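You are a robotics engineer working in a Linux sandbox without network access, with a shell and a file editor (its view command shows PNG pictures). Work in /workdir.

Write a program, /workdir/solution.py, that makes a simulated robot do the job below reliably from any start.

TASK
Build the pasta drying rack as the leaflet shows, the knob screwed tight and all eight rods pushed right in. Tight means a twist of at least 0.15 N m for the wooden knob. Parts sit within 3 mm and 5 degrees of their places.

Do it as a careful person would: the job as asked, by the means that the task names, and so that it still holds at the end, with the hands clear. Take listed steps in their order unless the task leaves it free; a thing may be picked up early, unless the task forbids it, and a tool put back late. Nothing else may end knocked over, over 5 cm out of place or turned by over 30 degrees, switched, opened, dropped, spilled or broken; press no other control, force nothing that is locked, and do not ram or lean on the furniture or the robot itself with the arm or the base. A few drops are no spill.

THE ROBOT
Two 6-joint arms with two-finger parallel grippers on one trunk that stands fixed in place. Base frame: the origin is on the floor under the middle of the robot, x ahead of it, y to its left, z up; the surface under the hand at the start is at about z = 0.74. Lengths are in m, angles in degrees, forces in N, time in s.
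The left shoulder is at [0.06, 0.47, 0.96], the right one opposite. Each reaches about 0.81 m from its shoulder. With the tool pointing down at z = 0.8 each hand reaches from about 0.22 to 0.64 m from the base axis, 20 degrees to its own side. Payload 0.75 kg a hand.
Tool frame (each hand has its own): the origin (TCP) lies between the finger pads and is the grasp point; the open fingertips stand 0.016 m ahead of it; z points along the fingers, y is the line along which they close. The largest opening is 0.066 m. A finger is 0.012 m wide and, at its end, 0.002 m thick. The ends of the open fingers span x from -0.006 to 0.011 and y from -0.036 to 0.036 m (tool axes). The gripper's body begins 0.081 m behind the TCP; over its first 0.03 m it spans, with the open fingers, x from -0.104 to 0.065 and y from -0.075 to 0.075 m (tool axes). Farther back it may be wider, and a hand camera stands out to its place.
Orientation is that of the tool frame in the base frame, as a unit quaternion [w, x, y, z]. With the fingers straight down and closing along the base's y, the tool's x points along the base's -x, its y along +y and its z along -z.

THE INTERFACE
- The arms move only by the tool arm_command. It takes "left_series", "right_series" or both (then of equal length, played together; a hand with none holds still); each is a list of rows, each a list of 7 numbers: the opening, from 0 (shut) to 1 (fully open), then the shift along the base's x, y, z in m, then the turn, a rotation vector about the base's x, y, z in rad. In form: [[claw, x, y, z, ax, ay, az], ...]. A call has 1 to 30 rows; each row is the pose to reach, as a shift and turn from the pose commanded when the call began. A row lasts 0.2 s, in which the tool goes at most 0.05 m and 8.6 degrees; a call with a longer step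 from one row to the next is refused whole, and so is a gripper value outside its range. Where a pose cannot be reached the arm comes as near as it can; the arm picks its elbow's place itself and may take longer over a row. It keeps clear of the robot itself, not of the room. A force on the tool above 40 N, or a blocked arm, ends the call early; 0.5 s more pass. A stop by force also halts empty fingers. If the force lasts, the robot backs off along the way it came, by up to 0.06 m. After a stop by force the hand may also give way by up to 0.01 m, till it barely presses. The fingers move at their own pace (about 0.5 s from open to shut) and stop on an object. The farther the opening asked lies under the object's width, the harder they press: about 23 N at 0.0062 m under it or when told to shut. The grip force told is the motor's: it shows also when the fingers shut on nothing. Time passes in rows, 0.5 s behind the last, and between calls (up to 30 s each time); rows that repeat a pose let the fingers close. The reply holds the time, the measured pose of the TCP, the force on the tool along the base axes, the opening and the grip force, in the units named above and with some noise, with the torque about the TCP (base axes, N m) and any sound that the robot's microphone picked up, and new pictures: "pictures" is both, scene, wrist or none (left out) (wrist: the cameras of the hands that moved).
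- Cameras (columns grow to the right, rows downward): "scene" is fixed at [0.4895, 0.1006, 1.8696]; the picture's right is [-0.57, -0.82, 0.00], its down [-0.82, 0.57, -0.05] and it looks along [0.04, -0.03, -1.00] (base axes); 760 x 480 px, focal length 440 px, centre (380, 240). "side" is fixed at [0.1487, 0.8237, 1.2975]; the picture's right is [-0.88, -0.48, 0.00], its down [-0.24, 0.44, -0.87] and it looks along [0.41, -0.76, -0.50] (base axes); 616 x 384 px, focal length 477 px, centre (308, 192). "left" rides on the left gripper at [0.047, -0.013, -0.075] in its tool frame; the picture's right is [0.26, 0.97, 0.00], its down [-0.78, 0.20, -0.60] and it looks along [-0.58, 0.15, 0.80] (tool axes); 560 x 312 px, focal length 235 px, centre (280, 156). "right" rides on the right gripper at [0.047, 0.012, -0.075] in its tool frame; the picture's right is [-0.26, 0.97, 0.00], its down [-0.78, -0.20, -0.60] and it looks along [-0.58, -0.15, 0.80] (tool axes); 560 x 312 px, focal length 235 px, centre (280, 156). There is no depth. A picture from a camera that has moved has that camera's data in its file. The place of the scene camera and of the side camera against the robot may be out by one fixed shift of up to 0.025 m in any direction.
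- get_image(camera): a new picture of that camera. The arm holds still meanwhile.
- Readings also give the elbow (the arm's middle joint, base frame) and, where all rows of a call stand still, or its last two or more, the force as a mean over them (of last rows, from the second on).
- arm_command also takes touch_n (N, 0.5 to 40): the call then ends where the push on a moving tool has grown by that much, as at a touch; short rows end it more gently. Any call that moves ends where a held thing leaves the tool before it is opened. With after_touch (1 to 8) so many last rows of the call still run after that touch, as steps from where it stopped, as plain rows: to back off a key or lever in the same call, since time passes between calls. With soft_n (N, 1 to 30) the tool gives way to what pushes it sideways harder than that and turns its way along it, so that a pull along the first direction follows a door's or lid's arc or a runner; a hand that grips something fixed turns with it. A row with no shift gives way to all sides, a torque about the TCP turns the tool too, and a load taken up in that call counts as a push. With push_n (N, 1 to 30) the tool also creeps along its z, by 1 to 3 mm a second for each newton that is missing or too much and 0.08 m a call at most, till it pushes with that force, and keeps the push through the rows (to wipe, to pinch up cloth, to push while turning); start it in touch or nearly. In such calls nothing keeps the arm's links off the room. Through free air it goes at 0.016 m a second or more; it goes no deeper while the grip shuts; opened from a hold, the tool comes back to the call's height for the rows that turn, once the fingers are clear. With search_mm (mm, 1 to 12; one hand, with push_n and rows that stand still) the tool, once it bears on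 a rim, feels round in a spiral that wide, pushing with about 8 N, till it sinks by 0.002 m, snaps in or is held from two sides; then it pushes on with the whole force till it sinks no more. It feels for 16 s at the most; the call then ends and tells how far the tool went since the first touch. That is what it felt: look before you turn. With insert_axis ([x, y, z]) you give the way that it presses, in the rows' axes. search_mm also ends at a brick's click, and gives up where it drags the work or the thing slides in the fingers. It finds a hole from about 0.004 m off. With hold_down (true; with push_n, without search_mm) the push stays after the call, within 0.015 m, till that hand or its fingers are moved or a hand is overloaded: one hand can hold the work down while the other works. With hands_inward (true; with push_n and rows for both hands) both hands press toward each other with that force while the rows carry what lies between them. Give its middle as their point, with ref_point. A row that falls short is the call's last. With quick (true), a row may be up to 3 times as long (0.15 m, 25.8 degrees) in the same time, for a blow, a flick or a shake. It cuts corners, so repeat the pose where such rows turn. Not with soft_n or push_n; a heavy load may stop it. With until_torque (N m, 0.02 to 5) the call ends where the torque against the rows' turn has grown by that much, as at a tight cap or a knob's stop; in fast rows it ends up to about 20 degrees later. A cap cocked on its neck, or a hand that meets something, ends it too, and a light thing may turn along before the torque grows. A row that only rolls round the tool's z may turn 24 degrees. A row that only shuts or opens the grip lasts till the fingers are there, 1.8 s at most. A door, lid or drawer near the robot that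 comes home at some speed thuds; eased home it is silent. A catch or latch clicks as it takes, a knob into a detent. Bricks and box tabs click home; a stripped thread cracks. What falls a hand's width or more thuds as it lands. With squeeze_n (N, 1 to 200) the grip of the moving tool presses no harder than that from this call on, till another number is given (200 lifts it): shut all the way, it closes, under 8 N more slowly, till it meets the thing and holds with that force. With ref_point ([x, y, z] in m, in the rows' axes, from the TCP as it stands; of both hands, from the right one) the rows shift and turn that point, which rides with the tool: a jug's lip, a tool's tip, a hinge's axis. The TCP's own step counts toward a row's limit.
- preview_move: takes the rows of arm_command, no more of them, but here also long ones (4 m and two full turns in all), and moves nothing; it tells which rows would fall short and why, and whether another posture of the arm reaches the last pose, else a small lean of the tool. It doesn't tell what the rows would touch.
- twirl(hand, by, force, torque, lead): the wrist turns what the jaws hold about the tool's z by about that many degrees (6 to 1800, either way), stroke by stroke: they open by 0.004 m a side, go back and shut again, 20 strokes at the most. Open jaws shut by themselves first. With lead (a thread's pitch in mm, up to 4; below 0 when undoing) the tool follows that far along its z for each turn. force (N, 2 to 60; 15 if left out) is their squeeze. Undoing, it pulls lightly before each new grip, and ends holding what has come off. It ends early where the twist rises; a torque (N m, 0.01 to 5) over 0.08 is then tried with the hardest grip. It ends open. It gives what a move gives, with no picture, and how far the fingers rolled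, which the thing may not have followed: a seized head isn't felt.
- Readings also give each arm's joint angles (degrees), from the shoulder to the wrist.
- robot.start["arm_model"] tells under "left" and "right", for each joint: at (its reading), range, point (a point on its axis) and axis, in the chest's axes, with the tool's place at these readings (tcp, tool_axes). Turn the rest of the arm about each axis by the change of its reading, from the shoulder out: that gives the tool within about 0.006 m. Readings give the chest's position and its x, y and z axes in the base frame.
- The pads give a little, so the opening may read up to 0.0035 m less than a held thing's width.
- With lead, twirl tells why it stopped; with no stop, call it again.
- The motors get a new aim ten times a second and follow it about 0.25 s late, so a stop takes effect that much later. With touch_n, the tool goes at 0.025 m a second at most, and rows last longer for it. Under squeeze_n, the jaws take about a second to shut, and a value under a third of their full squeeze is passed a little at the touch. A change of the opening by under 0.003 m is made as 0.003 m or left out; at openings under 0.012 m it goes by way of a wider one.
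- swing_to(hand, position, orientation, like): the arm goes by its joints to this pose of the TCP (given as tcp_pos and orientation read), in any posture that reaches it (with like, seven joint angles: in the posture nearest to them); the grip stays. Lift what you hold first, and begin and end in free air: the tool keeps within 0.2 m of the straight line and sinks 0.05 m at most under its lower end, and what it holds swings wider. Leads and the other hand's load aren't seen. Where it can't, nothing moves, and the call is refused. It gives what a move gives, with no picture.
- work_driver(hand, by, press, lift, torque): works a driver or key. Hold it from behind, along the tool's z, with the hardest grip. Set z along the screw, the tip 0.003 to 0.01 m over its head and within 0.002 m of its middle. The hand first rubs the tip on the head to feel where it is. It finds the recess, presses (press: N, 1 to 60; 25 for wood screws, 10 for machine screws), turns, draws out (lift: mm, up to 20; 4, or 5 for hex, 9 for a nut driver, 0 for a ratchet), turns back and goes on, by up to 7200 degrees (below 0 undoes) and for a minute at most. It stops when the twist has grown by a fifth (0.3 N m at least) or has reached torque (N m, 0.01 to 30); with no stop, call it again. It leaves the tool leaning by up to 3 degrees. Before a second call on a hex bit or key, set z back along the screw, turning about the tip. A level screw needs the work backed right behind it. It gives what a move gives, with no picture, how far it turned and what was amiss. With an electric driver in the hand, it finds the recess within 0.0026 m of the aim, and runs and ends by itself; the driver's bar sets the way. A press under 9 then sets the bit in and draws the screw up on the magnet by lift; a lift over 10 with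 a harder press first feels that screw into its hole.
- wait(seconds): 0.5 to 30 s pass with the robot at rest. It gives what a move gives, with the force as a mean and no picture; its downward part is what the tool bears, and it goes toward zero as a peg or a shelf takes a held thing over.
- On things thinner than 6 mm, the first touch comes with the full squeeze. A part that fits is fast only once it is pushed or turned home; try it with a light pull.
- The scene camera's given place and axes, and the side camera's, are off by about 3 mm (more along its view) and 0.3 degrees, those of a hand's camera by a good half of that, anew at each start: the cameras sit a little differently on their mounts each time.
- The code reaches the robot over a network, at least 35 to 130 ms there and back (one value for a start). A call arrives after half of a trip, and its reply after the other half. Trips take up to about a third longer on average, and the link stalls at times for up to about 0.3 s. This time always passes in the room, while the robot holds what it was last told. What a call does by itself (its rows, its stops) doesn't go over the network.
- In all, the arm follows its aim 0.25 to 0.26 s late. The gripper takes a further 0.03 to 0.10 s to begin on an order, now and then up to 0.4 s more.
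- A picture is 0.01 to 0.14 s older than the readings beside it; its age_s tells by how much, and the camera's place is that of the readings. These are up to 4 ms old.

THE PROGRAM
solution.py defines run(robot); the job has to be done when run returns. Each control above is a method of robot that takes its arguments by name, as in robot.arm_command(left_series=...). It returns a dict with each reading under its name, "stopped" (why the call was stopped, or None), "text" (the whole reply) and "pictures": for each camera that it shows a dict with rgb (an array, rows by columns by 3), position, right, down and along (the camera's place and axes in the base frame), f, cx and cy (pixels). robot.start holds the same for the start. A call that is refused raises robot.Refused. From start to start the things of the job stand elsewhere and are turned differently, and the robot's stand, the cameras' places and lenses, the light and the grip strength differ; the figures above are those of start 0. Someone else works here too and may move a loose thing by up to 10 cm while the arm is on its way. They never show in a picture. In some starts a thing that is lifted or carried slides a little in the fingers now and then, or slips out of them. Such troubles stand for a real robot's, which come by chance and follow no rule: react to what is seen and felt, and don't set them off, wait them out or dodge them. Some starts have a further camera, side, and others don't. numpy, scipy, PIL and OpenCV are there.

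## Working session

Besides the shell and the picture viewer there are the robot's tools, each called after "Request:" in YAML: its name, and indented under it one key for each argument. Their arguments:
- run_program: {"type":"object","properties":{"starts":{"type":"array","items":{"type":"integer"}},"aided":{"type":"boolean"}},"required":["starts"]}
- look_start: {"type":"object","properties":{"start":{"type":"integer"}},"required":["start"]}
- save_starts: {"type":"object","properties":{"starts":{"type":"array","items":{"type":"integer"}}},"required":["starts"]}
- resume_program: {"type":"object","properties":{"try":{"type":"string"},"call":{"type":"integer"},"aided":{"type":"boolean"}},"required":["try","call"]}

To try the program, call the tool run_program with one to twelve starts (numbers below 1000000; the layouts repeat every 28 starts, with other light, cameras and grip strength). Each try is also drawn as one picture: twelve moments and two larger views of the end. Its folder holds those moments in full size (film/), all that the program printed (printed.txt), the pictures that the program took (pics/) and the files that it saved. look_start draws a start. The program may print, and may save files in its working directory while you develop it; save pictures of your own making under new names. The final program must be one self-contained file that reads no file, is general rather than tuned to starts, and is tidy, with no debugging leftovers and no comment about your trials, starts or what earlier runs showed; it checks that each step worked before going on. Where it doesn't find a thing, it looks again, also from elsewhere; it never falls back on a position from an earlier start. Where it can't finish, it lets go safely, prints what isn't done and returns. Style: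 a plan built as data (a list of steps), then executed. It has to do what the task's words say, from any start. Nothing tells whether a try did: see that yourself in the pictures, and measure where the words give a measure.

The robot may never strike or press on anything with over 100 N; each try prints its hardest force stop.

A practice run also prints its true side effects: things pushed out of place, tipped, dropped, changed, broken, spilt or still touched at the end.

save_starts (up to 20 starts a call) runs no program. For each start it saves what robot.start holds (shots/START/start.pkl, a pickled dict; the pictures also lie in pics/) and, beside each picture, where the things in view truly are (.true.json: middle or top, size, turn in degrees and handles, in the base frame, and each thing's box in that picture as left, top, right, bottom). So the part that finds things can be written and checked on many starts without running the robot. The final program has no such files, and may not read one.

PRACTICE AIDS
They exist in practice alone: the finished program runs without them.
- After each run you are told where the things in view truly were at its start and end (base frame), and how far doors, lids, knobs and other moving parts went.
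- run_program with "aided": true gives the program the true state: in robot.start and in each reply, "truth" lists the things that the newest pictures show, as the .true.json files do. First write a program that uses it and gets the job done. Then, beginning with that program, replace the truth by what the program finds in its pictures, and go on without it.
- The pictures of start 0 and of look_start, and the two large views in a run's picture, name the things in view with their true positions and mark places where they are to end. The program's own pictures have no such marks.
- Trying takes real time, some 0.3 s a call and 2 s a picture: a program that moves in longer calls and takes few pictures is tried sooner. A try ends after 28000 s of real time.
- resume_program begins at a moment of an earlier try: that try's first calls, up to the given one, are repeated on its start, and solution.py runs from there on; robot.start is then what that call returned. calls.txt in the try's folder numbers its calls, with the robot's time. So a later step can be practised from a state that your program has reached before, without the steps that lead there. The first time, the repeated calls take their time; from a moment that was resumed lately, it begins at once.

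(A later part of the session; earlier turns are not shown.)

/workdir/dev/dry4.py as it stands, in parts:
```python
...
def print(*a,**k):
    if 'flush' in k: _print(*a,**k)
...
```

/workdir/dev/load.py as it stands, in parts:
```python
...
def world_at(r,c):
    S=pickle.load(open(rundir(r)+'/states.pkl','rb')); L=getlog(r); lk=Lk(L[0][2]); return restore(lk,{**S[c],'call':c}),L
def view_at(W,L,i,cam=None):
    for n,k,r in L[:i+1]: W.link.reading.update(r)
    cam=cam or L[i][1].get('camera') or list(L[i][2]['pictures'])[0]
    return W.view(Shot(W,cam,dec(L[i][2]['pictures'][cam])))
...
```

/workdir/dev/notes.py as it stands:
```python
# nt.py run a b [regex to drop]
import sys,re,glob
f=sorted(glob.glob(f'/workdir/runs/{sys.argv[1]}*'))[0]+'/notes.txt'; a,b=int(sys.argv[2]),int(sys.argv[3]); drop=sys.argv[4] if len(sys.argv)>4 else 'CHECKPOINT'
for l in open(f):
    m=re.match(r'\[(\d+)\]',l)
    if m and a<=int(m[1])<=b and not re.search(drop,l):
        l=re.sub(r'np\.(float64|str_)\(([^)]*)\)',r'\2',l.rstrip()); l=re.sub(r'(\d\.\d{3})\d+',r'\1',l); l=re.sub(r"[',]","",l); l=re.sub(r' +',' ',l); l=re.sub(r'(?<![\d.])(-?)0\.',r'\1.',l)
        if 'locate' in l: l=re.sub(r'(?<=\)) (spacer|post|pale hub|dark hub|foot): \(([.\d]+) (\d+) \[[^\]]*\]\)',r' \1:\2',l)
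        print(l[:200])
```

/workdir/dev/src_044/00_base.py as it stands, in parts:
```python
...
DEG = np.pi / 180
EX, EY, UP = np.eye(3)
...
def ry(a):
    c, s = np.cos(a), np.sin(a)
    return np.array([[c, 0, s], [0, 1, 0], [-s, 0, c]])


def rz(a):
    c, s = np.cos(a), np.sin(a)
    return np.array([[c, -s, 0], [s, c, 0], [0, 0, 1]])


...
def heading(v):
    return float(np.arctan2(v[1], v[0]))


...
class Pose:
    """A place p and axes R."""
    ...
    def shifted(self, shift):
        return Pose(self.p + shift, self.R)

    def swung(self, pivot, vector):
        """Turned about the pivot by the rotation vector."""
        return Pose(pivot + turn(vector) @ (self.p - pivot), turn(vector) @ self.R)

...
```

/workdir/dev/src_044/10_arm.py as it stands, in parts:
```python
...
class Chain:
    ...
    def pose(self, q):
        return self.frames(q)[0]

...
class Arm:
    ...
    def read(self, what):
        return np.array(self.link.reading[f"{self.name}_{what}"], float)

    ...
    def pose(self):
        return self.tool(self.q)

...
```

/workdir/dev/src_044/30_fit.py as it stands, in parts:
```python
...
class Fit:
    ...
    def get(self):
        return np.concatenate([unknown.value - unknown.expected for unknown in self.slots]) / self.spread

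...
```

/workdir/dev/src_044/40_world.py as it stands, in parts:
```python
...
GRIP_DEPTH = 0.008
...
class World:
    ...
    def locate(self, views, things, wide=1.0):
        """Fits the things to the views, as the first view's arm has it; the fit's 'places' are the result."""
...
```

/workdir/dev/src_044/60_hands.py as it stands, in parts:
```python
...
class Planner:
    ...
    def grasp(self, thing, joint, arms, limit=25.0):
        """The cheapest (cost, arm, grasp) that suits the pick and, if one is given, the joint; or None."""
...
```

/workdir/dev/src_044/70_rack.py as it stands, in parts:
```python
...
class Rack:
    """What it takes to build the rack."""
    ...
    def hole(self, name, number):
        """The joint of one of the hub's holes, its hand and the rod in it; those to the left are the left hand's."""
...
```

```bash
cd /workdir; cat dev/src/60_hands*
```

```text
# ---------------------------------------------------------------- choosing grasps and postures

HUBS = ("pale hub", "dark hub")
WIDTHS = {"post": 2 * POST_HALF, "pale hub": 2 * HUB_HALF, "dark hub": 2 * HUB_HALF, "spacer": 2 * SPACER_HALF,
          "knob": 0.032, "rod": 2 * ROD_RADIUS}
GRIP_POINTS = {"post": (0.08, 0.115, 0.148), "pale hub": (HUB_HEIGHT / 2,), "dark hub": (HUB_HEIGHT / 2,),
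               "spacer": (SPACER_HEIGHT / 2,), "knob": (0.0195,), "rod": (-0.025, 0.0, 0.025)}
STRETCHES = {"post": [(0, 0, 0), (3, 9, 0), (3, -9, 0), (6, 18, 0), (6, -18, 0)],
             "spacer": [(0, 0, 0), (3, 15, 0), (3, -15, 0), (2, 0, 0.006), (4, 0, 0.012)],
             "knob": [(0, 0, 0), (1, 0, 0.004), (3, 0, 0.007)],
             **dict.fromkeys(HUBS, [(0, 0, 0), (1, 0, 0.011), (3, 0, 0.021)])}
HOOKING = {"foot": (FOOT_HEIGHT - 0.009, 10, 13), **dict.fromkeys(HUBS, (HUB_HEIGHT - 0.006, 4, 3))}
BETWEEN_TIPS = Pose((0, 0, 0.019)), np.array([0.008, 0.016, 0.013])
STAND_OFF = 0.055
POST_LEAN = 1.9 * DEG


def open_for(thing):
    return min(FULL_OPENING, WIDTHS[thing.kind] + (0.02 if thing.kind == "rod" else 0.035))


def backed(tool, distance):
    return tool.shifted(-distance * tool.R[:, 2])


def underside(rod, point):
    """The height of the rod's lower side where it passes the point."""
    return rod.pose(rod.pose.local(point) * UP)[2] - ROD_RADIUS


def grasps(thing, anyhow=False):
    """Poses of the tool, in the thing's axes, that close the fingers level on it, each with a cost.

    With 'anyhow' they only serve to move it: steep ones are preferred, and a small part may be taken by its ends.
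    """
    pose, axis, ends = thing.pose, thing.pose.R[:, 2], anyhow and thing.kind in ("spacer", "knob")
    if thing.kind in ("rod", "knob"):
        step = 15 if ends or abs(axis[2]) > 0.9 else 180
        across = [rz(heading(axis) + angle * DEG)[:, 1] for angle in range(0, 360, step)]
    else:
        across = [side * line for side in (1, -1) for line in pose.R.T[:2 + ends] if abs(line[2]) < 0.5]
    tilts = [tilt for tilt in range(-90, 91, 5) if tilt % 10 == 0 or 30 < abs(tilt) < 60]
    heights, stretches = GRIP_POINTS[thing.kind], STRETCHES.get(thing.kind, [(0, 0, 0)])
    if thing.kind == "spacer" and abs(axis[2]) < 0.7 and not anyhow:
        heights = heights[0] + np.array([-0.006, 0.006])
    if thing.kind == "rod" and anyhow:
        heights, stretches = (0.0, -0.04, 0.04, -0.07, 0.07), [(0, 0, 0), (4, 30, 0), (4, -30, 0)]
    for square_on, height, tilt, (cost, twist, short) in itertools.product(across, heights, tilts, stretches):
        y = rz(twist * DEG) @ square_on
        ahead = unit(np.cross(y, UP))
        z = ahead * np.sin(tilt * DEG) - UP * np.cos(tilt * DEG)
        z = unit(z - y * (y @ z))
        pinch = pose((0, 0, height)) - short * np.sign(tilt) * ahead
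        tool = backed(Pose(pinch, np.c_[np.cross(y, z), y, z]), GRIP_DEPTH)
        floor = 0.0035 + max(TABLE, underside(thing, pinch) if thing.astray else TABLE + 0.004 * (thing.kind == "rod"))
        lowest = tool([(x, 0, 0.02) for x in (-0.006, 0.006)] + [(x, 0, 0.008) for x in (-0.012, 0.012)])[:, 2].min()
        grasp = pose.inv() @ tool.shifted(max(0, floor - lowest) * UP)
        cost += 8 * abs(square_on @ axis) + anyhow * ((tilt / 25) ** 2 + (thing.kind == "rod") * 40 * abs(height))
        if thing.kind in SMALL_PARTS or clearance(HAND_BODY, placed(grasp.inv(), thing.shape.bulk)) > 0.008:
            yield cost, grasp


def squared(kind, place):
    """A thing's place in the tool once the closing fingers have centred it and turned it flat against them."""
    y = place.R[1]
    if kind in ("rod", "knob"):
        flat = unit(y * (1, 1, 0)) if abs(y[2]) < 0.35 else y
    else:
        flat = np.sign(y) * (np.abs(y) == np.abs(y).max())
    centre = place.local(GRIP_DEPTH * UP)[2] * UP
    R = place.R @ turn(np.cross(flat, y))
    return Pose(place(centre) * (1, 0, 1) - R @ centre, R)


def before(thing, tool, distance):
    """The tool that far from the thing on its way there, which is a steep way for what lies on the table."""
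    away = -tool.R[:, 2]
    if thing.pose.p[2] < TABLE + 0.025:
        away = unit(away * (1, 1, 0) + UP * max(away[2], 1.7 * norm(away[:2])))
    return tool.shifted(distance * away)


def pick_tools(thing, grasp):
    """The tool's poses before, at and after the pick."""
    tool = thing.pose @ grasp
    return [before(thing, tool, STAND_OFF), tool] + [tool.shifted(0.05 * UP)] * (thing.carrier is None)


def hook_tools(arm, thing, points):
    """The steepest poses with the shut fingertips in the thing's hole while the thing is at the points; or None.

    The fingertips go well into the foot's socket only from corner to corner.
    """
    tools, first = [], heading(points[0] - arm.chain.shoulder)
    corner = first + wrap(thing.pose.yaw + 45 * DEG - first, np.pi / 2)
    for point in points:
        azimuth = heading(point - arm.chain.shoulder)
        for tilt in np.arange(0, 56, 2) * DEG:
            R = tool_axes(azimuth, tilt, (azimuth - corner) * (thing.kind == "foot"))
            tip = tool_axes(azimuth, tilt) @ (0.007 * np.sin(tilt), 0, 0.021)
            tool = Pose(point + HOOKING[thing.kind][0] * UP - tip, R)
            q = arm.posture(tool)
            if q is not None and abs(q[3]) < 1 and q[2] > 42 * DEG and q[1] < 67 * DEG:
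                tools.append(tool)
                break
        else:
            return None
    return tools


class Joint:
    """Where a thing goes: its possible seats on a carrier, the mouth, the way in and how far it goes."""

    def __init__(self, carrier, seats, mouth, way, depth, tilt=None, witnesses=()):
        self.carrier, self.seats, self.depth, self.tilt = carrier, seats, depth, tilt
        self.mouth, self.way = np.array(mouth, float), np.array(way, float)
        self.witnesses = list(witnesses) or [carrier]
        self.level = bool(abs(self.inward[2]) < 0.5)

    @property
    def inward(self):
        return self.carrier.pose.R @ self.way

    @property
    def opening(self):
        return self.carrier.pose(self.mouth)

    def beyond(self, course):
        """How far the carrier has been pushed past where the course has it."""
        return (self.carrier.pose.p - course.carrier.pose.p) @ course.inward

    def tool(self, seat, grasp, short=0.0):
        """The tool's pose when the thing is that far short of its seat."""
        return (self.carrier.pose @ seat @ grasp).shifted(-short * self.inward)

    def tools(self, seat, grasp):
        home = self.tool(seat, grasp)
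        return [self.tool(seat, grasp, self.depth + 0.024), home, backed(home, 0.04)]

    def tip(self, seat):
        """The point of the thing that goes in first, in its own axes."""
        return seat.local(self.mouth + self.depth * self.way)

    def misfit(self, thing, seat):
        """How far the thing is short of its seat, how far its tip is off to the side, and its slant."""
        wanted = self.carrier.pose @ seat
        miss = thing.pose(self.tip(seat)) - wanted(self.tip(seat))
        slant = rotvec(thing.pose.R @ wanted.R.T)
        if thing.kind in ("rod", "knob"):
            slant = np.cross(thing.pose.R[:, 2], wanted.R[:, 2])
        return -miss @ self.inward, norm(np.cross(miss, self.inward)), norm(slant)

    def contains(self, thing, seat):
        short, aside, _ = self.misfit(thing, seat)
        return short < self.depth - 0.005 and aside < 0.007

    def course(self, offset=(0, 0)):
        """The joint as it lies under the push, aimed up and aside by the offset; a level push leans the post."""
        if not self.level:
            return self
        hub, post, way = self.carrier.pose, self.carrier.carrier.pose, unit(self.inward * (1, 1, 0))
        corner = np.abs(way @ post.R[:, :2]).sum()
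        lean = (corner * POST_LEAN - way @ post.R[:, 2]) * np.cross(UP, way)
        leaned = hub.swung(post.p + corner * POST_HALF * way, lean).shifted(np.dot(offset, [UP, np.cross(UP, way)]))
        give = (leaned(self.mouth) - hub(self.mouth)) @ way
        mouth = self.mouth - give * self.way
        return Joint(Thing(self.carrier.name, leaned), self.seats, mouth, self.way, self.depth + give)

    def dislike(self, tool):
        """How badly the hand's own camera sees the joint."""
        if self.level:
            x, _, z = tool.local(self.carrier.pose(self.mouth + self.depth * self.way))
            return min(3.0, ((np.arctan2(0.047 - x, z + 0.075) - 45 * DEG) / (20 * DEG)) ** 2)
        return 0.0 if self.tilt is None else ((np.arctan2(-tool.R[2, 0], -tool.R[2, 2]) - self.tilt) / (25 * DEG)) ** 2

    def bad_side(self, eye, other_eye, former_eye):
        """How badly the joint is seen from the eye, if it is perhaps seen from another and was from a former one."""
        cost = ((np.arcsin(unit(self.opening - eye) @ self.inward) - 20 * DEG) / (22 * DEG)) ** 2
        for second, weight, power in ((other_eye, 5, 2), (former_eye, 12, 4)):
            if second is not None:
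                cost += weight * np.dot(*unit(np.cross([eye, second] - self.opening, self.inward))) ** power
        return cost


class Planner:
    """Chooses how to hold things and from where to watch; 'whim' varies the choice after a mishap."""

    def __init__(self, world):
        self.world, self.whim, self.random = world, 0.0, np.random.default_rng(2)

    def chance(self):
        return self.whim * self.random.random()

    def seat(self, space, joint, grasp, limit=40.0, least=0.0015):
        """The cheapest (cost, seat, joint angles) for a thing held like this; or None."""
        best = None
        for seat in joint.seats:
            tools = joint.tools(seat, grasp)
            dislike = joint.dislike(tools[1]) + self.chance()
            rated = dislike < limit and space.rate(tools, least, limit - dislike)
            if rated:
                limit = rated[0] + dislike
                best = limit, seat, rated[1]
        return best

    def grasp(self, thing, joint, arms, limit=25.0):
        """The cheapest (cost, arm, grasp) that suits the pick and, if one is given, the joint; or None."""
        best, least = None, 0.0015 - 0.001 * self.whim
        choices = list(grasps(thing, joint is None and thing.tumbled and thing.carrier is None))
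        if thing.astray:
            rails = [box for rest in self.world.all("rest") for box in bulk_of([rest])[1:]]
            choices = [(cost + 8 * (clearance(placed(thing.pose @ grasp, [BETWEEN_TIPS]), rails) < 0.003), grasp)
                       for cost, grasp in choices]
        for arm in arms:
            space = self.world.space(arm, [thing], open_for(thing), other_at=[])
            picks = [(cost, space.rate(pick_tools(thing, grasp), least, limit - cost), grasp)
                     for cost, grasp in choices]
            picks = [(cost + rated[0] + self.chance(), grasp) for cost, rated, grasp in picks if rated]
            for cost, grasp in sorted(picks, key=lambda pick: pick[0]):
                held = squared(thing.kind, grasp.inv()).inv()
                held = held.shifted(-held(GRIP_DEPTH * UP) * (1, 1, 0) * thing.astray)
                seated = cost < limit and (self.seat(space, joint, held, (limit - cost) / 2) if joint else [0.0])
                if seated:
                    limit = cost + 2 * seated[0]
                    best = limit, arm, grasp
        return best

    def grasp_at(self, thing, place, *conditions):
        """The cheapest grasp if the thing lay at the place."""
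        was = thing.carrier, thing.place
        thing.carrier, thing.place = None, place
        choice = self.grasp(thing, *conditions)
        thing.carrier, thing.place = was
        return choice

    def drag(self, thing, points, ignore=()):
        """The arm that can slide the thing through the points, and its joint angles above the first; or None."""
        for arm in sorted(self.world.free_arms(), key=lambda arm: norm(points[-1] - arm.chain.shoulder)):
            tools = hook_tools(arm, thing, points)
            if tools:
                tools = [before(thing, tools[0], 0.07), *tools, before(thing, tools[-1], 0.07)]
                rated = self.world.space(arm, [thing, *ignore], 0.0, other_at=[]).rate(tools, 0.004)
                if rated:
                    return arm, rated[1][0]
        return None

    def vantage(self, watcher, joint, shown, other_at, former_eye):
        """Joint angles from which the watcher's camera sees each (shape, pose, spot) round that spot; or None."""
        world, point, other = self.world, np.mean([spot for *_, spot in shown], 0), self.world.other(watcher)
        space, view = world.space(watcher, opening=FULL_OPENING, other_at=other_at), world.look(watcher.name)
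        solids = arm_boxes(other, other_at[0], other.opening) + [
            box for thing in world.things.values() if not thing.arm for box in placed(thing.pose, thing.shape.solids)]
        mount, choices = world.mounts[watcher.name], []
        other_eye = other.tool(other_at[0])(world.mounts[other.name].p) if world.held(other) else None
        for azimuth, tilt, roll, distance, aim in itertools.product(range(-90, 91, 18), range(0, 76, 15), (0, 50, -50),
                                                                    (0.06, 0.1, 0.15, 0.21), (0.46, 0.25)):
            R = tool_axes(heading(point - watcher.chain.shoulder) + azimuth * DEG, tilt * DEG, roll * DEG)
            tool = Pose(point - R @ (mount.p[0] - aim * (distance - mount.p[2]), 0, distance), R)
            cost = joint.bad_side(tool(mount.p), other_eye, former_eye) + (distance / 0.12) ** 2 + (roll / 100) ** 2
            cost += 8 * np.sum(~view.shows(view.project([spot for *_, spot in shown], tool @ mount)))
            choices.append((cost + self.chance(), tool))
        best, limit = None, 30.0
        for cost, tool in sorted(choices, key=lambda choice: choice[0]):
            rated = cost < limit and space.rate([tool], 0.02, limit - cost)
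            if rated:
                eye = tool @ mount
                losses = []  # dev
                for shape, pose, spot in shown:
                    points = pose(shape.outline(pose.local(eye.p), 0.02)[0])
                    points = points[np.linalg.norm(points - spot, axis=1) < 0.05]
                    lost = hidden(eye.p, points, solids) | ~view.shows(view.project(points, eye))
                    cost += 6 * (lost.mean() if len(points) else 1)
                    losses.append(round(float(lost.mean()), 1) if len(points) else 1)  # dev
                if cost + rated[0] < limit:
                    best, limit = rated[1][0], cost + rated[0]
                    info = losses, other_eye is not None and round(np.arccos(np.dot(*unit(np.cross([eye.p, other_eye] - joint.opening, joint.inward)))) / DEG), round(np.arcsin(unit(joint.opening - eye.p) @ joint.inward) / DEG), round(norm(joint.opening - eye.p) * 1e3), round(rated[0], 1), former_eye is not None and round(np.arccos(np.dot(*unit(np.cross([eye.p, former_eye] - joint.opening, joint.inward)))) / DEG)  # dev
        note("vantage", watcher.name, round(float(limit), 1), best is not None and info)
        return best

    def free_places(self, thing, resting, near, shunned):
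        """Places on the table with room round them for the thing to lie so, the nearest to the point first."""
        world = self.world
        others = [other for other in world.things.values() if other is not thing and not other.arm]
        boxes = [*shunned, *FURNITURE[1:], *bulk_of(others)]
        low, high = sorted(rest.pose.p[1] for rest in world.all("rest"))
        places = [Pose((x, y, TABLE), rz(self.random.uniform(-np.pi, np.pi))) @ resting
                  for x in np.arange(0.28, 0.66, 0.025) for y in np.arange(low - 0.15, high + 0.15, 0.025)]
        places = [place for place in places if clearance(placed(place, thing.shape.bulk), boxes) > 0.055]
        slots = [rest.pose @ at for rest in world.all("rest") for at in ON_REST if thing.kind == "rod"]
        slots = [slot for slot in slots if all(norm(rod.pose.p - slot.p) > 0.03 for rod in world.all("rod"))]
        return slots + sorted(places, key=lambda place: norm(place.p - near))

    def set_downs(self, arm, thing, near, shunned):
        """Ways (joint, seat, joint angles) to set the held thing on the table, the most upright and nearest first."""
        space, grasp = self.world.space(arm, [thing], open_for(thing), other_at=[]), thing.place.inv()
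        for resting in restings(thing.kind):
            count = 0
            for place in self.free_places(thing, resting, near, shunned):
                seats = [Pose(place.p, rz(angle * DEG) @ place.R) @ flip for flip in symmetries(thing.kind)
                         for angle in ([0] if resting.lean else [0, 45])]
                for drop in (0.0, 0.004, 0.009) if count < 25 else ():
                    joint = Joint(Thing("foot", Pose(drop * UP)), seats, place.p, -UP, 0.01)
                    seated = self.seat(space, joint, grasp, 6 + 4 * self.whim, 0.0005)
                    if seated:
                        count += 1
                        yield joint, *seated[1:]
                        break
```

```bash
cd /workdir; python3 dev/notes.py 044_start343 395 500 | head -70; cat dev/devlog.py | head -80
```

```text
[395] vantage right 5.4 ([.2 .1 .0] 77 -8 178 .7 False)
[400] locate [left right] 1 {rod 4: (.79 94 [-.9 .1 .2 -.1 .7 -.3]) pale hub:.85 dark hub:.88 spacer:.79 knob: (.8 22 [-.5 .1 .1 -.3 -1.7 .0]) post:.95 foot:.95}
[400] ends rod 4 0 .0 False
[400] misfit 24.9 5.4 .6 42 ([.359 .212 .94] 163.0 89) ([.319 .078 .88] -107.0 0)
[407] settle 2 [-.05 -.27 .6 ]
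[409] locate [left right left] 1 {rod 4: (.86 155 [.1 -.0 .0 .1 -.1 .0]) pale hub:.85 dark hub:.87 spacer:.8 knob: (.77 24 [-.0 -.1 -.0 .4 1.3 -.0]) post:.91 foot:.95}
[409] misfit 3.9 .8 .3 21 ([.353 .192 .946] 164.0 89) ([.319 .078 .88] -107.0 0)
[412] locate [left right] 2.0 {rod 4: (.84 108 [.0 -.0 .0 .0 -.3 .1]) pale hub:.78 dark hub:.84 spacer:.76 knob: (.62 14 [.4 -.0 -1.1 1.0 .5 .0]) post:.95 foot:.98}
[412] enter 0 True -8.9 .9 .3 -4.6 ([.35 .179 .945] 163.0 88) ([.319 .078 .88] -107.0 0)
[415] locate [left right] 2.0 {rod 4: (.82 104 [.0 .0 .0 -.0 .1 -.1]) pale hub:.81 dark hub:.85 spacer:.83 knob: (.68 20 [-.3 .1 1.3 -1.3 -1.3 .0]) post:.87 foot:.97}
[415] pushed [-.34 1.22 1.06] .1 ([.346 .166 .946] 164.0 88) ([.319 .074 .88] -105.0 2)
[420] locate [left right] 2.0 {rod 4: (.81 135 [-.1 -.0 .9 1.3 2.7 -.0]) pale hub:.83 dark hub:.86 spacer:.86 knob: (.71 78 [.5 -.3 -.4 .5 .9 .0]) post:.95 foot:.97}
[420] gauge rod 4 .81 .56 98.9
[420] shortfall rod 4 [1.04 .06 2.95] True ([.347 .174 .937] 163.0 93) ([.319 .08 .942] 165.0 1)
[420] STEP push rod 2 into the pale hub 810.0 104
[420] lasting {rod 8: 7 rod 7: 7 rod 6: 7 rod 5: 7 rod 3: 7 rod 2: 7 rod 1: 7}
[420] fetch rod 8 .0 right [ -8.35 -. -22.26] 20
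[425] rest rest 2 [.1 -.3 -.3 .1 -.1 .0] {rod 7: .94 rod 8: .89 rod 5: .73 rod 6: .89}
[425] locate [right] 1.5 {rod 8: (.9 70 [.7 -.4 .3 -.0 .0 .0]) rod 5: (.78 35 [.5 .2 -.0 -.0 -.0 -.2]) rod 6: (.9 38 [.1 .2 .1 .0 .0 -.1]) rod 7: (.95 34 [.1 .1 .1 .0 .0 .0])}
[425] ends rod 8 0 .0 False
[426] settle 0 [-.53 1.07 -.44]
[427] locate [right] 1.5 {rod 8: (.91 73 [-.6 -.6 .4 .0 .0 -.1]) rod 5: (.67 16 [-.3 -.7 .0 -.0 -.0 .1]) rod 6: (.91 32 [-.2 -.5 .2 .0 .0 -.1]) rod 7: (.96 28 [-.2 -.5 .2 .0 .0 .1])}
[427] ends rod 8 0 .0 False
[428] settle 0 [-.11 .99 .11]
[429] locate [right] .7 {rod 8: (.89 76 [.3 -.0 -.2 -.0 -.0 -.0]) rod 5: (.15 0 [.0 .0 -.0 -.0 -.0 -.0]) rod 6: (.72 16 [-.0 -.0 .2 -.0 -.0 -.1]) rod 7: (.95 20 [-.1 -.3 .2 .0 .0 -.0])}
[430] closed rod 8 10.7 33.6 [.89 .65 .21] ([.432 -.17 .76] -115.0 90)
[432] locate [right] 1.0 {rod 8: (.71 31 [-.1 .7 .5 -.0 -.1 -.0])}
[434] vantage left 1.4 ([.0 .0 .0] 78 10 180 .3 False)
[439] locate [right left] 1 {rod 8: (.4 62 [-.4 .1 2.4 .1 -2.6 .3]) pale hub:.86 dark hub:.77 spacer:.78 knob: (.63 15 [-.2 .5 -.1 .0 .4 .0]) post:.88 foot:.94}
[439] locate [right left] 4 {rod 8: (.34 54 [-.0 .0 -.7 .2 .2 .5]) pale hub:.87 dark hub:.78 spacer:.83 knob: (.65 16 [-.2 .5 -.0 .0 .1 .0]) post:.87 foot:.95}
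[439] locate [right left] 9 {rod 8: (.37 64 [-14.3 .1 11.9 .1 .1 .2]) pale hub:.87 dark hub:.78 spacer:.75 knob: (.27 4 [-.4 .4 -8.4 -.0 -.1 .0]) post:.9 foot:.95}
[441] locate [right left] 1 {rod 8: (.4 61 [1.0 -.0 2.1 -.0 -2.3 -.1]) pale hub:.86 dark hub:.77 spacer:.81 knob: (.74 16 [-.2 .5 -.1 .1 .9 .0]) post:.87 foot:.93}
[441] locate [right left] 4 {rod 8: (.45 71 [-3.3 .3 3.5 .3 -2.6 .9]) pale hub:.88 dark hub:.78 spacer:.83 knob: (.34 8 [-.3 .3 4.0 -.7 -.1 .0]) post:.89 foot:.95}
[441] locate [right left] 9 {rod 8: (.42 55 [-6.9 .0 2.9 .2 -18.1 .4]) pale hub:.91 dark hub:.77 spacer:.82 knob: (.53 5 [-.2 .3 -14.6 .8 .6 .0]) post:.9 foot:.95}
[441] TROUBLE the rod 8 and its place are not both to be seen
[449] review foot 1.47
[451] vantage left 1.6 ([.0 .0 .0] 78 10 180 .3 False)
[457] locate [right left] 1 {rod 8: (.38 59 [1.3 .4 1.6 .3 -.2 1.0]) pale hub:.87 dark hub:.81 spacer:.83 knob: (.69 15 [-.2 .4 -.0 -.1 .3 .0]) post:.91 foot:.95}
[457] locate [right left] 4 {rod 8: (.37 57 [4.9 .3 2.9 .2 -2.0 .6]) pale hub:.87 dark hub:.81 spacer:.78 knob: (.72 15 [-.2 .4 .1 -.1 .3 .0]) post:.91 foot:.94}
[457] locate [right left] 9 {rod 8: (.37 56 [2.1 .4 .7 .3 -2.7 .9]) pale hub:.87 dark hub:.82 spacer:.75 knob: (.55 11 [-.0 .4 -1.4 -.0 .0 .0]) post:.94 foot:.95}
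[459] locate [right left] 1 {rod 8: (.37 59 [.1 -.1 1.6 .0 -.1 .0]) pale hub:.88 dark hub:.79 spacer:.84 knob: (.79 21 [-.2 .4 -.1 -.0 -.2 .0]) post:.88 foot:.94}
[459] locate [right left] 4 {rod 8: (.37 57 [-6.1 .0 2.7 .0 -4.7 .1]) pale hub:.9 dark hub:.8 spacer:.84 knob: (.79 21 [-.2 .4 .1 -.0 -.2 .0]) post:.87 foot:.96}
[459] locate [right left] 9 {rod 8: (.31 49 [.1 -.0 -1.3 -.0 .2 -.0]) pale hub:.88 dark hub:.8 spacer:.84 knob: (.8 20 [-.2 .4 .3 .0 -.1 .0]) post:.88 foot:.96}
[459] TROUBLE the rod 8 and its place are not both to be seen
[467] review foot 1.48
[469] vantage left 3.8 ([.0 .0 .3] 93 9 232 .0 False)
[475] locate [right left] 1 {rod 8: (.21 30 [.1 -.1 .5 -.0 .1 -.0]) pale hub:.72 dark hub:.78 spacer:.8 knob: (.87 3 [-.4 .4 .1 -.0 -.0 .0]) post:.8 foot:.92}
[475] locate [right left] 4 {rod 8: (.22 32 [-1.1 -.0 1.2 .1 3.4 .2]) pale hub:.72 dark hub:.78 spacer:.79 knob: (.87 3 [-.4 .4 .1 -.0 -.0 .0]) post:.79 foot:.92}
[475] locate [right left] 9 {rod 8: (.29 43 [4.3 -.3 20.7 -.0 -7.9 -.1]) pale hub:.71 dark hub:.78 spacer:.79 knob: (.87 3 [-.4 .4 .2 -.0 -.0 .0]) post:.79 foot:.92}
[477] locate [right left] 1 {rod 8: (.2 29 [-.4 -.2 -1.2 .0 -.3 .1]) pale hub:.7 dark hub:.77 spacer:.81 knob: (.86 3 [-.3 .3 .0 .0 -.0 .0]) post:.81 foot:.93}
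[477] locate [right left] 4 {rod 8: (.3 43 [-6.4 -.1 -9.3 .0 -5.2 .1]) pale hub:.75 dark hub:.77 spacer:.79 knob: (.21 1 [-.4 .4 -6.5 -.1 -.2 .0]) post:.85 foot:.93}
[477] locate [right left] 9 {rod 8: (.3 45 [2.0 -.1 13.8 .1 -7.6 .3]) pale hub:.71 dark hub:.77 spacer:.8 knob: (.86 3 [-.3 .3 .4 -.0 -.1 .0]) post:.78 foot:.93}
[477] TROUBLE the rod 8 and its place are not both to be seen
[482] put down rod 8 [ .43 -.17 .76] 90 ([.272 -.047 .932] 164.0 78)
[490] review foot 1.48
[490] fetch rod 8 .4 right [-17.32 -. -29.59] 35
[494] rest rest 2 [-1.5 4.5 -.3 -.0 .1 .0] {rod 7: .23 rod 8: .65 rod 5: .25 rod 6: .2}
[494] locate [right] 1.5 {rod 8: (.64 52 [2.1 4.0 .0 .0 .0 .1]) rod 5: (.26 16 [1.2 2.5 -.2 -.0 -.0 -.5]) rod 6: (.2 14 [.6 -2.1 .1 -.0 -.0 -.5]) rod 7: (.26 19 [-.5 -.5 -.0 .0 .0 .6])}
[494] locate [right] 4 {rod 8: (.64 54 [-2.0 5.9 -.1 .0 .0 .1]) rod 5: (.43 29 [8.3 -1.9 .0 -.0 -.0 -7.0]) rod 6: (.5 32 [-2.8 -21.1 .2 -.0 -.0 -8.8]) rod 7: (.23 20 [7.5 2.8 -.0 .0 .0 3.8])}
[494] ends rod 8 -19 1.3 False
[495] settle 0 [-.02 .13 -.96]
[496] locate [right] 1.5 {rod 8: (.63 60 [-1.7 -.0 -.4 .0 .0 .5]) rod 5: (.31 15 [.6 1.3 -.2 -.0 -.0 -.4]) rod 6: (.28 16 [-.1 .0 .0 -.0 -.0 -.3]) rod 7: (.24 15 [-.6 -.9 -.1 .0 .0 -1.2])}
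[496] locate [right] 4 {rod 8: (.65 60 [-4.6 1.3 -.3 .0 .0 .6]) rod 5: (.59 28 [-.5 -1.1 .0 -.0 -.1 -6.8]) rod 6: (.81 42 [-8.2 -17.7 .4 -.0 -.0 -7.0]) rod 7: (.18 12 [-.1 -14.4 .2 .0 .0 .1])}
[496] ends rod 8 -11 .3 False
[499] settle 1 [.18 .73 .62]
[500] locate [right] .7 {rod 8: (.58 57 [-1.2 -2.8 .1 .0 .1 1.9]) rod 5: (.17 5 [-.0 -.0 .0 .0 .0 .0]) rod 6: (.45 17 [.0 .0 .1 .0 .0 -.0]) rod 7: (.26 18 [-.3 -1.7 .1 .0 .0 -.5])}


# ---- development logging (not part of the final program)
import pickle, time, traceback, os, base64, zlib
np.set_printoptions(precision=2, suppress=True, linewidth=200)
LOG = []
_TXT = []
_FITS = []
def note(*a):
    _TXT.append(f"[{len(LOG)-1}] " + " ".join(str(x) for x in a))
def draw(fit, i=0, sc=2, crop=None):
    view, camera, bodies = fit.sightings[i]
    px, n, *_ = fit.samples(view, camera, bodies, 3)
    im = cv2.resize(view.image.clip(0, 255).astype(np.uint8)[..., ::-1], None, fx=sc, fy=sc, interpolation=cv2.INTER_CUBIC)
    if len(px):
        d, c = view.find_edges(px, n, 2)
        for p, dd, cc in zip(px, d, c):
            cv2.circle(im, tuple(np.round((p + .5) * sc - .5).astype(int)), 0 if sc < 2 else 1, (0, 255, 0) if cc > .4 and abs(dd) < .8 else (255, 0, 255), -1)
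        if crop:
            m = np.clip((px.mean(0) * sc - np.array(crop) / 2), 0, np.array(im.shape[1::-1]) - crop).astype(int); im = im[m[1]:m[1] + crop[1], m[0]:m[0] + crop[0]]
    elif crop: im = im[:crop[1], :crop[0]]
    return im
def keep_fit(fit, tag):
    for i in range(len(fit.sightings)):
        im = draw(fit, i, 2); cv2.putText(im, f'{len(LOG)-1} {tag}', (5, 30), 0, 1, (0, 255, 255), 2)
        _FITS.append((len(LOG) - 1, tag, cv2.imencode('.jpg', im, [cv2.IMWRITE_JPEG_QUALITY, 50])[1].tobytes()))
class Recorder:
    def __init__(s, robot):
        s._r = robot; s.start = robot.start; s.Refused = robot.Refused
        LOG.append(('start', {}, s._slim(robot.start)))
    def _slim(s, r):
        r = dict(r)
        r['pictures'] = {k: {**{a: b for a, b in v.items() if a != 'rgb'}, 'png': cv2.imencode('.webp', v['rgb'], [cv2.IMWRITE_WEBP_QUALITY, 93])[1].tobytes()} for k, v in r.get('pictures', {}).items()}
        return r
    def __getattr__(s, name):
        def f(**k):
            r = getattr(s._r, name)(**k); LOG.append((name, k, s._slim(r)))
            if r.get('stopped'): note('STOP', name, r['stopped'])
            return r
        return f
def _flat(o):
    if isinstance(o, Pose): return ('P', o.p.tolist(), o.R.tolist())
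    if isinstance(o, np.ndarray): return ('A', o.tolist())
    if isinstance(o, Arm): return ('arm', o.name)
    if isinstance(o, Thing): return ('thing', o.name)
    if isinstance(o, dict): return ('D', [(_flat(k), _flat(v)) for k, v in o.items()])
    if isinstance(o, (list, tuple)): return ('L', [_flat(v) for v in o])
    return ('V', o.item() if isinstance(o, np.generic) else o)
def _unflat(t, W):
    k = t[0]
    return Pose(t[1], t[2]) if k == 'P' else np.array(t[1]) if k == 'A' else W.arms[t[1]] if k == 'arm' else W.things[t[1]] if k == 'thing' else \
        {_unflat(a, W): _unflat(b, W) for a, b in t[1]} if k == 'D' else [_unflat(v, W) for v in t[1]] if k == 'L' else t[1]
STATES = {}
def checkpoint(W, tag):
    skip = ('link', 'chain', 'shape', 'arms', 'things')
    f = lambda o: {k: _flat(v) for k, v in vars(o).items() if k not in skip}
    STATES[len(LOG) - 1 + CALL0[0]] = dict(tag=tag, world=f(W), arms={h: f(a) for h, a in W.arms.items()}, things={n: f(t) for n, t in W.things.items()},
                                model={k: W.link.reading[k] for k in ('arm_model', 'chest position')})
    note('CHECKPOINT', tag, len(LOG) - 1 + CALL0[0]); open('notes.txt', 'w').write("\n".join(_TXT) + "\n")
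CALL0 = [0]
def restore(link, S):
    CALL0[0] = S['call']; link.reading.update(S['model'])
    W = World.__new__(World); W.link = link; W.arms = {h: Arm(link, h) for h in HANDS}; W.things = {n: Thing(n, Pose()) for n in S['things']}
    for o, d in [(W, S['world'])] + [(W.arms[h], S['arms'][h]) for h in HANDS] + [(W.things[n], d) for n, d in S['things'].items()]:
        for k, v in d.items():
            if k != 'arm': setattr(o, k, _unflat(v, W))
    return W
def truth_things(T):
    out = {}; rods = []
    for t in T:
        n = t['name']; p = np.array(t['centre']); R = rz(t['yaw'] * DEG)
        if n in ('rod rest', 'post holder'): continue
        if n == 'rod': rods.append(Pose(p, R @ rx(np.pi / 2))); continue
        n = {'marble foot': 'foot', 'square post': 'post', 'green spacer': 'spacer', 'wooden knob': 'knob'}.get(n, n)
        p[2] = .77 if n == 'post' else .74; out[n] = Pose(p, R)
    if 'post' in out: out['holder'] = out['post'].shifted(-.03 * UP)
    rods.sort(key=lambda P: -P.p[1])
    for i, P in enumerate(rods): out[f'rod {i+1}'] = P
    for i in range(len(rods) // 4):
        g = rods[4 * i:4 * i + 4]; out[f'rest {i+1}'] = Pose(np.mean([P.p for P in g], 0) * (1, 1, 0) + .74 * UP, rz(heading(g[0].R[:, 2])))
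```

```bash
cd /workdir; cat dev/src/00_base.py | sed -n 1,116p; python3 - <<'E'
import pickle,glob
S=pickle.load(open(glob.glob('/workdir/runs/044_start343')[0]+'/states.pkl','rb'))
print({k:v['tag'] for k,v in S.items()})
E
```

```text
import contextlib
import copy
import functools
import itertools

import cv2
import numpy as np
from scipy.spatial.transform import Rotation

DEG = np.pi / 180
EX, EY, UP = np.eye(3)
HANDS = ("left", "right")


class Trouble(Exception):
    """A step did not work."""


# ---------------------------------------------------------------- geometry

def rx(a):
    c, s = np.cos(a), np.sin(a)
    return np.array([[1, 0, 0], [0, c, -s], [0, s, c]])


def ry(a):
    c, s = np.cos(a), np.sin(a)
    return np.array([[c, 0, s], [0, 1, 0], [-s, 0, c]])


def rz(a):
    c, s = np.cos(a), np.sin(a)
    return np.array([[c, -s, 0], [s, c, 0], [0, 0, 1]])


def norm(v):
    return float(np.linalg.norm(v))


def unit(v):
    v = np.asarray(v, float)
    return v / np.maximum(np.linalg.norm(v, axis=-1, keepdims=True), 1e-12)


def turn(vector):
    return cv2.Rodrigues(np.asarray(vector, float))[0]


def rotvec(rot):
    return Rotation.from_matrix(rot).as_rotvec()


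def wrap(angle, period=2 * np.pi):
    return (angle + period / 2) % period - period / 2


def heading(v):
    return float(np.arctan2(v[1], v[0]))


def level_distance(a, b):
    return norm((a - b)[:2])


def skew(v):
    return np.array([[0, -v[2], v[1]], [v[2], 0, -v[0]], [-v[1], v[0], 0]])


class Pose:
    """A place p and axes R."""

    def __init__(self, p=(0, 0, 0), R=None):
        self.p = np.array(p, float)
        self.R = np.eye(3) if R is None else np.array(R, float)

    def __matmul__(self, other):
        return Pose(self.p + self.R @ other.p, self.R @ other.R)

    def __call__(self, points):
        return np.asarray(points, float) @ self.R.T + self.p

    def local(self, points):
        return (np.asarray(points, float) - self.p) @ self.R

    def inv(self):
        return Pose(-self.p @ self.R, self.R.T)

    def shifted(self, shift):
        return Pose(self.p + shift, self.R)

    def swung(self, pivot, vector):
        """Turned about the pivot by the rotation vector."""
        return Pose(pivot + turn(vector) @ (self.p - pivot), turn(vector) @ self.R)

    def nudged(self, step):
        """Shifted and turned along its own axes."""
        return self @ Pose(step[:3], turn(step[3:]))

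    def step_to(self, other):
        return np.r_[self.local(other.p), rotvec(self.R.T @ other.R)]

    def towards(self, other, share):
        return self.nudged(self.step_to(other) * share)

    @property
    def yaw(self):
        return heading(self.R[:, 0])

    @property
    def lean(self):
        return float(np.arccos(np.clip(self.R[2, 2], -1, 1)))


def tool_axes(azimuth, tilt, roll=0.0):
    """Fingers tilted from straight down towards the azimuth; roll 0 has the camera below."""
    return rz(azimuth) @ ry(np.pi - tilt) @ rz(roll)
{42: 'find the parts', 73: 'bring the foot within reach', 86: 'post picked', 112: 'stand the post in the foot', 124: 'pale hub picked', 150: 'slide the pale hub onto the post', 161: 'spacer picked', 189: 'slide the spacer onto the post', 201: 'dark hub picked', 224: 'slide the dark hub onto the post', 237: 'knob picked', 259: 'set the knob on the post', 383: 'screw the knob tight', 393: 'rod 4 picked', 420: 'push rod 1 into the pale hub', 432: 'rod 8 picked', 449: 'rod 8 picked', 467: 'rod 8 picked', 506: 'rod 8 picked', 554: 'push rod 2 into the pale hub', 565: 'rod 3 picked', 590: 'push rod 3 into the pale hub', 624: 'rod 5 picked', 655: 'push rod 4 into the pale hub', 665: 'rod 2 picked', 689: 'push rod 1 into the dark hub', 699: 'rod 1 picked', 738: 'push rod 2 into the dark hub'}
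```

```bash
cd /workdir; cat > dev/t45.py <<'E'
exec(open('/workdir/dev/load.py').read())
import time
def note(*a): pass
def keep_fit(*a): pass
for c,ii in ((432,(438,439)),(449,(456,457)),(467,(474,475))):
    W,L=world_at('044_start343',c)
    views=[view_at(W,L,i) for i in ii]
    thing=W.things['rod 8']; first=thing.place
    print([v.name for v in views], first.p*1e3, first.R[:,2])
    for vs in (views,views[:1]):
      t=time.process_time(); out=[]
      for angle,slide in itertools.product(range(-45,46,15),(-0.004,0.008)):
        thing.place=first.swung(GRIP_DEPTH*UP,angle*DEG*EY).shifted(slide*UP)
        f=W.locate(vs,[thing],4); P=f.places[thing]
        out.append((round(f.score),round(f.match.get(thing.name,0),2),angle,slide,(P.p*1e3).round(1),P.R[:,2].round(2)))
      out.sort(key=lambda o:-o[0])
      for o in out[:4]: print('  ',o)
      print(time.process_time()-t)
E
OMP_NUM_THREADS=1 python3 dev/t45.py
```

```text
['right', 'left'] [24.61  0.64  1.04] [ 0.94 -0.   -0.34]
   (68, 0.81, -30, 0.008, array([26.1,  0.5, 17.3]), array([1.  , 0.  , 0.05]))
   (67, 0.81, -15, 0.008, array([25.9,  0.5, 17.4]), array([1.  , 0.  , 0.05]))
   (64, 0.79, -15, -0.004, array([25.3,  0.6, 16.5]), array([1.  , 0.  , 0.05]))
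   (63, 0.77, -30, -0.004, array([19.4,  0.7, 16. ]), array([1.  , 0.  , 0.05]))
2.1517225
   (30, 0.88, -30, 0.008, array([24. ,  0.5, 17.2]), array([ 0.99, -0.01,  0.11]))
   (30, 0.89, -15, 0.008, array([24.8,  0.6, 16.7]), array([1.  , 0.01, 0.03]))
   (29, 0.87, -30, -0.004, array([24.3,  0.6, 16.5]), array([ 0.99, -0.01,  0.11]))
   (28, 0.86, -15, -0.004, array([22.4,  0.7, 15.7]), array([ 1.  , -0.  ,  0.08]))
0.865361847
['right', 'left'] [24.61  0.64  1.04] [ 0.94 -0.   -0.34]
   (69, 0.82, -30, 0.008, array([26. ,  0.5, 17.4]), array([1.  , 0.  , 0.05]))
   (68, 0.82, -15, 0.008, array([25.8,  0.5, 17.5]), array([1.  , 0.  , 0.05]))
   (67, 0.82, -30, -0.004, array([26.3,  0.5, 17.1]), array([1.  , 0.  , 0.05]))
   (66, 0.81, -15, -0.004, array([25.8,  0.6, 16.6]), array([1.  , 0.  , 0.05]))
2.028262899
   (29, 0.9, -30, 0.008, array([28.7,  0.5, 17.4]), array([ 1.  , -0.  ,  0.08]))
   (29, 0.86, -15, 0.008, array([25. ,  0.6, 16.5]), array([1.  , 0.  , 0.03]))
   (28, 0.9, -30, -0.004, array([28.9,  0.6, 17. ]), array([ 1.  , -0.  ,  0.08]))
   (27, 0.87, -15, -0.004, array([26.6,  0.6, 16.2]), array([1.  , 0.  , 0.04]))
0.8597991199999999
['right', 'left'] [24.61  0.64  1.04] [ 0.94 -0.   -0.34]
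   (72, 0.84, -30, -0.004, array([27. ,  0.7, 17.9]), array([0.99, 0.  , 0.1 ]))
   (72, 0.83, -30, 0.008, array([26.6,  0.6, 18.3]), array([ 0.99, -0.  ,  0.1 ]))
   (71, 0.83, -15, -0.004, array([27.1,  0.7, 17.8]), array([1. , 0. , 0.1]))
   (71, 0.82, -15, 0.008, array([26.4,  0.6, 18.3]), array([ 1. , -0. ,  0.1]))
2.0307258390000005
   (21, 0.71, -30, 0.008, array([27.9,  0.7, 18.1]), array([0.99, 0.  , 0.11]))
   (20, 0.71, -30, -0.004, array([28.3,  0.7, 17.7]), array([0.99, 0.  , 0.11]))
   (18, 0.64, -15, 0.008, array([22.2,  0.7, 17.6]), array([1.  , 0.  , 0.04]))
   (16, 0.64, -15, -0.004, array([25.7,  0.8, 16.7]), array([1.  , 0.  , 0.07]))
0.8732188040000004
```

```bash
cd /workdir; python3 dev/notes.py 044_start343 501 900 'CHECKPOINT|locate|settle|misfit|enter|pushed|gauge|shortfall|vantage|ends' | cut -c1-170 | head -90; echo; grep -h "\] rest " runs/04[0-4]*/notes.txt | python3 -c "
import sys,re,numpy as np
v=[]
for l in sys.stdin:
    m=re.findall(r\"'rod \d': ([\d.]+)\",l)
    if m: v.append(np.mean([float(x) for x in m]))
v=np.array(v); print(len(v), np.sort(v)[:30].round(2))"
```

```text
[504] closed rod 8 10.4 32.8 [ 2.12 -3.96 -1.56] ([.431 -.164 .763] -113.0 82)
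[554] STEP push rod 3 into the pale hub 1087.9 144
[554] lasting {rod 3: 6 rod 2: 6 rod 1: 6 rod 7: 6 rod 6: 6 rod 5: 6}
[554] fetch rod 3 .0 left [ -8.32 . -22.26] 20
[558] rest rest 1 [.0 .2 .4 .0 .1 -.1] {rod 1: .74 rod 3: .93 rod 2: .98}
[563] closed rod 3 10.7 33.2 [ .3 1.02 -.12] ([.472 .356 .76] -58.0 90)
[590] STEP push rod 4 into the pale hub 1154.0 154
[590] lasting {rod 7: 5 rod 6: 5 rod 5: 5 rod 2: 5 rod 1: 5}
[590] fetch rod 7 .2 right [ -8.35 -. -27.74] 20
[593] rest rest 2 [.8 -14.5 -.0 .0 -.0 -6.5] {rod 7: .87 rod 5: .1 rod 6: .64}
[593] TROUBLE the fingers have no room at the rod 7
[602] review foot 1.46
[602] lasting {rod 5: 5 rod 2: 5 rod 1: 5}
[602] fetch rod 5 1.5 right [-8.35 -. 22.26] 20
[605] rest rest 2 [1.6 25.3 .6 -.1 -.0 -6.6] {rod 7: .15 rod 5: .89 rod 6: .97}
[607] TROUBLE the fingers have no room at the rod 5
[614] review foot 1.45
[614] fetch rod 5 .7 right [-7.52 . -2.72] 20
[617] rest rest 2 [-2.4 .3 .7 -.0 .0 -.1] {rod 7: .15 rod 5: .96 rod 6: .94}
[622] closed rod 5 10.7 32.6 [-.37 -.26 -.48] ([.409 -.266 .76] -122.0 90)
[655] STEP push rod 1 into the dark hub 1281.2 174
[655] lasting {rod 2: 4 rod 1: 4}
[655] fetch rod 2 .0 left [-8.32 . 22.26] 20
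[658] rest rest 1 [-.3 -.0 .6 -.1 -.0 .0] {rod 1: .97 rod 2: .86}
[663] closed rod 2 10.7 32.3 [.73 .03 .32] ([.45 .391 .76] -57.0 90)
[689] STEP push rod 2 into the dark hub 1344.6 185
[689] lasting {rod 1: 3}
[689] fetch rod 1 2.0 left [ -8.33 . -27.74] 20
[692] rest rest 1 [.8 .2 .1 -.0 -.0 .0] {rod 1: .9}
[697] closed rod 1 10.7 32.9 [-.29 .04 -.29] ([.429 .424 .76] -58.0 90)
[738] STEP push rod 3 into the dark hub 1434.8 200
[738] lasting {}
[738] shift rod 6
[738] TROUBLE the rod 6 is out of reach
[747] review foot 1.35
[748] search scene [(rod 1.41 [.439 -.238 .76]) (rod 1.51 [.43 -.228 .774])]
[748] search scene [(rod 1.3 [.452 -.2 .76]) (rod 1.26 [.455 -.197 .774])]
[748] search scene [(rod .88 [.538 -.414 .746]) (rod .84 [.535 -.371 .76])]
[750] search right [(rod 1.49 [.455 -.199 .76]) (rod 1.48 [.45 -.207 .774])]
[754] search right [(rod 1.46 [.455 -.199 .76])]
[754] search right [(rod 1.35 [.452 -.202 .774])]
[754] search right [(rod 1.56 [.432 -.233 .76])]
[754] search right [(rod 1.44 [.427 -.238 .774])]
[754] scrutinise 6 [(116 .96 90 -32) (115 .96 90 -32) (110 .93 90 148) (109 .93 90 -32) (109 .92 89 149)]
[754] scrutinise 4 [(116 .96 90 -32) (115 .96 90 -32) (110 .93 90 -32) (109 .93 90 148)]
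[754] scrutinise 2 [(117 .96 90 -32) (116 .96 90 -32)]
[754] scrutinised rod 6 True 2 [.433 -.231 .76] 90 ([.431 -.23 .76] -122.0 90)
[754] lasting {}
[754] shift rod 7
[754] TROUBLE the rod 7 is out of reach
[760] review foot 1.35
[761] search scene [(rod 1.64 [.455 -.201 .76]) (rod 1.68 [.452 -.195 .774])]
[761] search scene [(rod .85 [.539 -.377 .746]) (rod .83 [.682 .081 .76])]
[761] search scene [(rod .86 [.555 -.388 .746]) (rod .86 [.549 -.313 .76])]
[763] search right [(rod 1.8 [.455 -.2 .76]) (rod 1.79 [.451 -.205 .774])]
[767] search right [(rod 1.61 [.458 -.201 .76])]
[767] search right [(rod 1.59 [.464 -.21 .774])]
[767] search right [(rod 1.88 [.454 -.199 .76])]
[767] search right [(rod 1.78 [.448 -.206 .774])]
[767] scrutinise 6 [(114 .94 89 148) (114 .94 89 148) (114 .95 91 -32) (113 .94 90 -32) (112 .94 89 149)]
[767] scrutinise 4 [(115 .95 90 148) (114 .95 91 -32) (114 .95 91 -32) (112 .94 89 148)]
[767] scrutinise 2 [(115 .95 90 148) (114 .95 91 -32)]
[767] scrutinised rod 7 True 2 [.454 -.198 .76] 90 ([.451 -.197 .76] -121.0 90)
[767] shift rod 6
[770] rest rest 2 [.3 -1.1 .1 -.0 -.0 -.0] {rod 7: .96 rod 6: .96}
[780] closed rod 6 10.4 33.0 [ -1.46 -1.34 -11.27] ([.432 -.228 .76] -122.0 90)
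[782] put down rod 6 [ .39 -.26 .76] 90 ([.43 -.228 .809] -122.0 90)
[788] shift rod 6
[791] rest rest 2 [.4 6.5 .2 -.0 .0 -.8] {rod 7: .15 rod 6: .93}
[797] closed rod 6 10.7 33.0 [ -1.24 1.68 -10.99] ([.39 -.246 .76] 58.0 90)
[799] put down rod 6 [ .39 -.26 .76] 90 ([.389 -.246 .809] 58.0 90)
[804] shift rod 6
[807] rest rest 2 [.4 7.6 -.4 -.0 -.0 -2.5] {rod 7: .51 rod 6: .34}
[815] closed rod 6 10.7 33.0 [ -.46 .21 -11.88] ([.39 -.244 .76] -122.0 90)
[817] put down rod 6 [ .39 -.26 .76] 90 ([.389 -.244 .811] -122.0 90)
[822] TROUBLE the rod 6 cannot be held in a way that suits its place
[828] review foot 1.35
[828] shift rod 7
[832] rest rest 2 [.6 7.3 -.0 .1 -.0 -1.6] {rod 7: .95 rod 6: .19}
[838] closed rod 7 10.7 32.7 [ 4.23 .28 -9.8 ] ([.456 -.191 .76] -122.0 90)
[840] put down rod 7 [ .41 -.22 .76] 90 ([.456 -.191 .81] -122.0 90)
[846] shift rod 6
[849] rest rest 2 [4.6 1.3 .9 -.1 -.1 .3] {rod 7: .09 rod 6: .82}
[857] closed rod 6 8.1 33.0 [ -1.77 .06 -10.98] ([.387 -.253 .769] 58.0 91)
[858] TROUBLE the fingers did not close on the rod 6
[865] review foot 1.35
[865] lasting {rod 7: 2 rod 6: 2}
[865] shift rod 6
[868] rest rest 2 [-2.6 .5 .1 -.0 .0 -.2] {rod 7: .05 rod 6: .89}
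[874] closed rod 6 9.2 33.1 [ .14 -.1 -11.55] ([.387 -.253 .765] 59.0 90)

436 [0.18 0.22 0.28 0.33 0.33 0.39 0.41 0.42 0.43 0.45 0.46 0.47 0.49 0.5
 0.5  0.52 0.53 0.54 0.54 0.54 0.54 0.54 0.55 0.56 0.56 0.57 0.6  0.6
 0.62 0.63]
```

```bash
cd /workdir; cat > dev/t46.py <<'E'
exec(open('/workdir/dev/load.py').read())
import time
def keep_fit(*a): pass
W,L=world_at('044_start343',738)
for n,k,r in L[:739]: W.link.reading.update(r)
for n in ('rod 6','rod 7','rest 2','foot','dark hub'): t=W.things[n]; print(n,t.pose.p,heading(t.pose.R[:,2])/DEG,t.pose.yaw/DEG,t.tumbled)
R=Rack(W)
for n,p in (('rod 6',(.433,-.231,.76)),('rod 7',(.454,-.198,.76))):
    W.things[n].place=Pose(p,rz(-32*DEG)@ry(np.pi/2))
joint,arm,_=R.hole('dark hub',2)
print(arm.name,joint.opening,joint.inward)
for tum in (False,True):
  for n in ('rod 6','rod 7'):
    t=W.things[n]; t.tumbled=tum
    for j in (joint,None):
      c=R.hands.planner.grasp(t,j,W.arms.values(),40)
      print(tum,n,j is None,c and (round(c[0],1),c[1].name,c[2].p*1e3,180-(t.pose@c[2]).lean/DEG))
E
OMP_NUM_THREADS=1 python3 dev/t46.py
```

```text
rod 6 [ 0.41 -0.22  0.76] -31.767746322220436 153.91333370493894 False
rod 7 [ 0.44 -0.21  0.76] -38.30164322581222 32.11460285372904 False
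rest 2 [ 0.42 -0.2   0.74] -26.086666295064965 -31.767746322220432 False
foot [0.32 0.08 0.74] 91.9665193323054 -105.54056564567787 False
dark hub [0.32 0.08 0.98] 155.97310298561135 28.97226451705485 False
left [0.35 0.09 0.99] [-0.87 -0.48 -0.  ]
False rod 6 False None
False rod 6 True (np.float64(0.0), 'right', array([ -8.35,   0.  , -22.26]), 19.99999999999997)
False rod 7 False None
False rod 7 True (np.float64(0.0), 'right', array([ -8.35,   0.  , -22.26]), 19.99999999999997)
True rod 6 False None
True rod 6 True (np.float64(0.0), 'right', array([-17.5,   0. ,   0. ]), 0.0)
True rod 7 False None
True rod 7 True (np.float64(0.0), 'right', array([-17.5,   0. ,   0. ]), 0.0)
```

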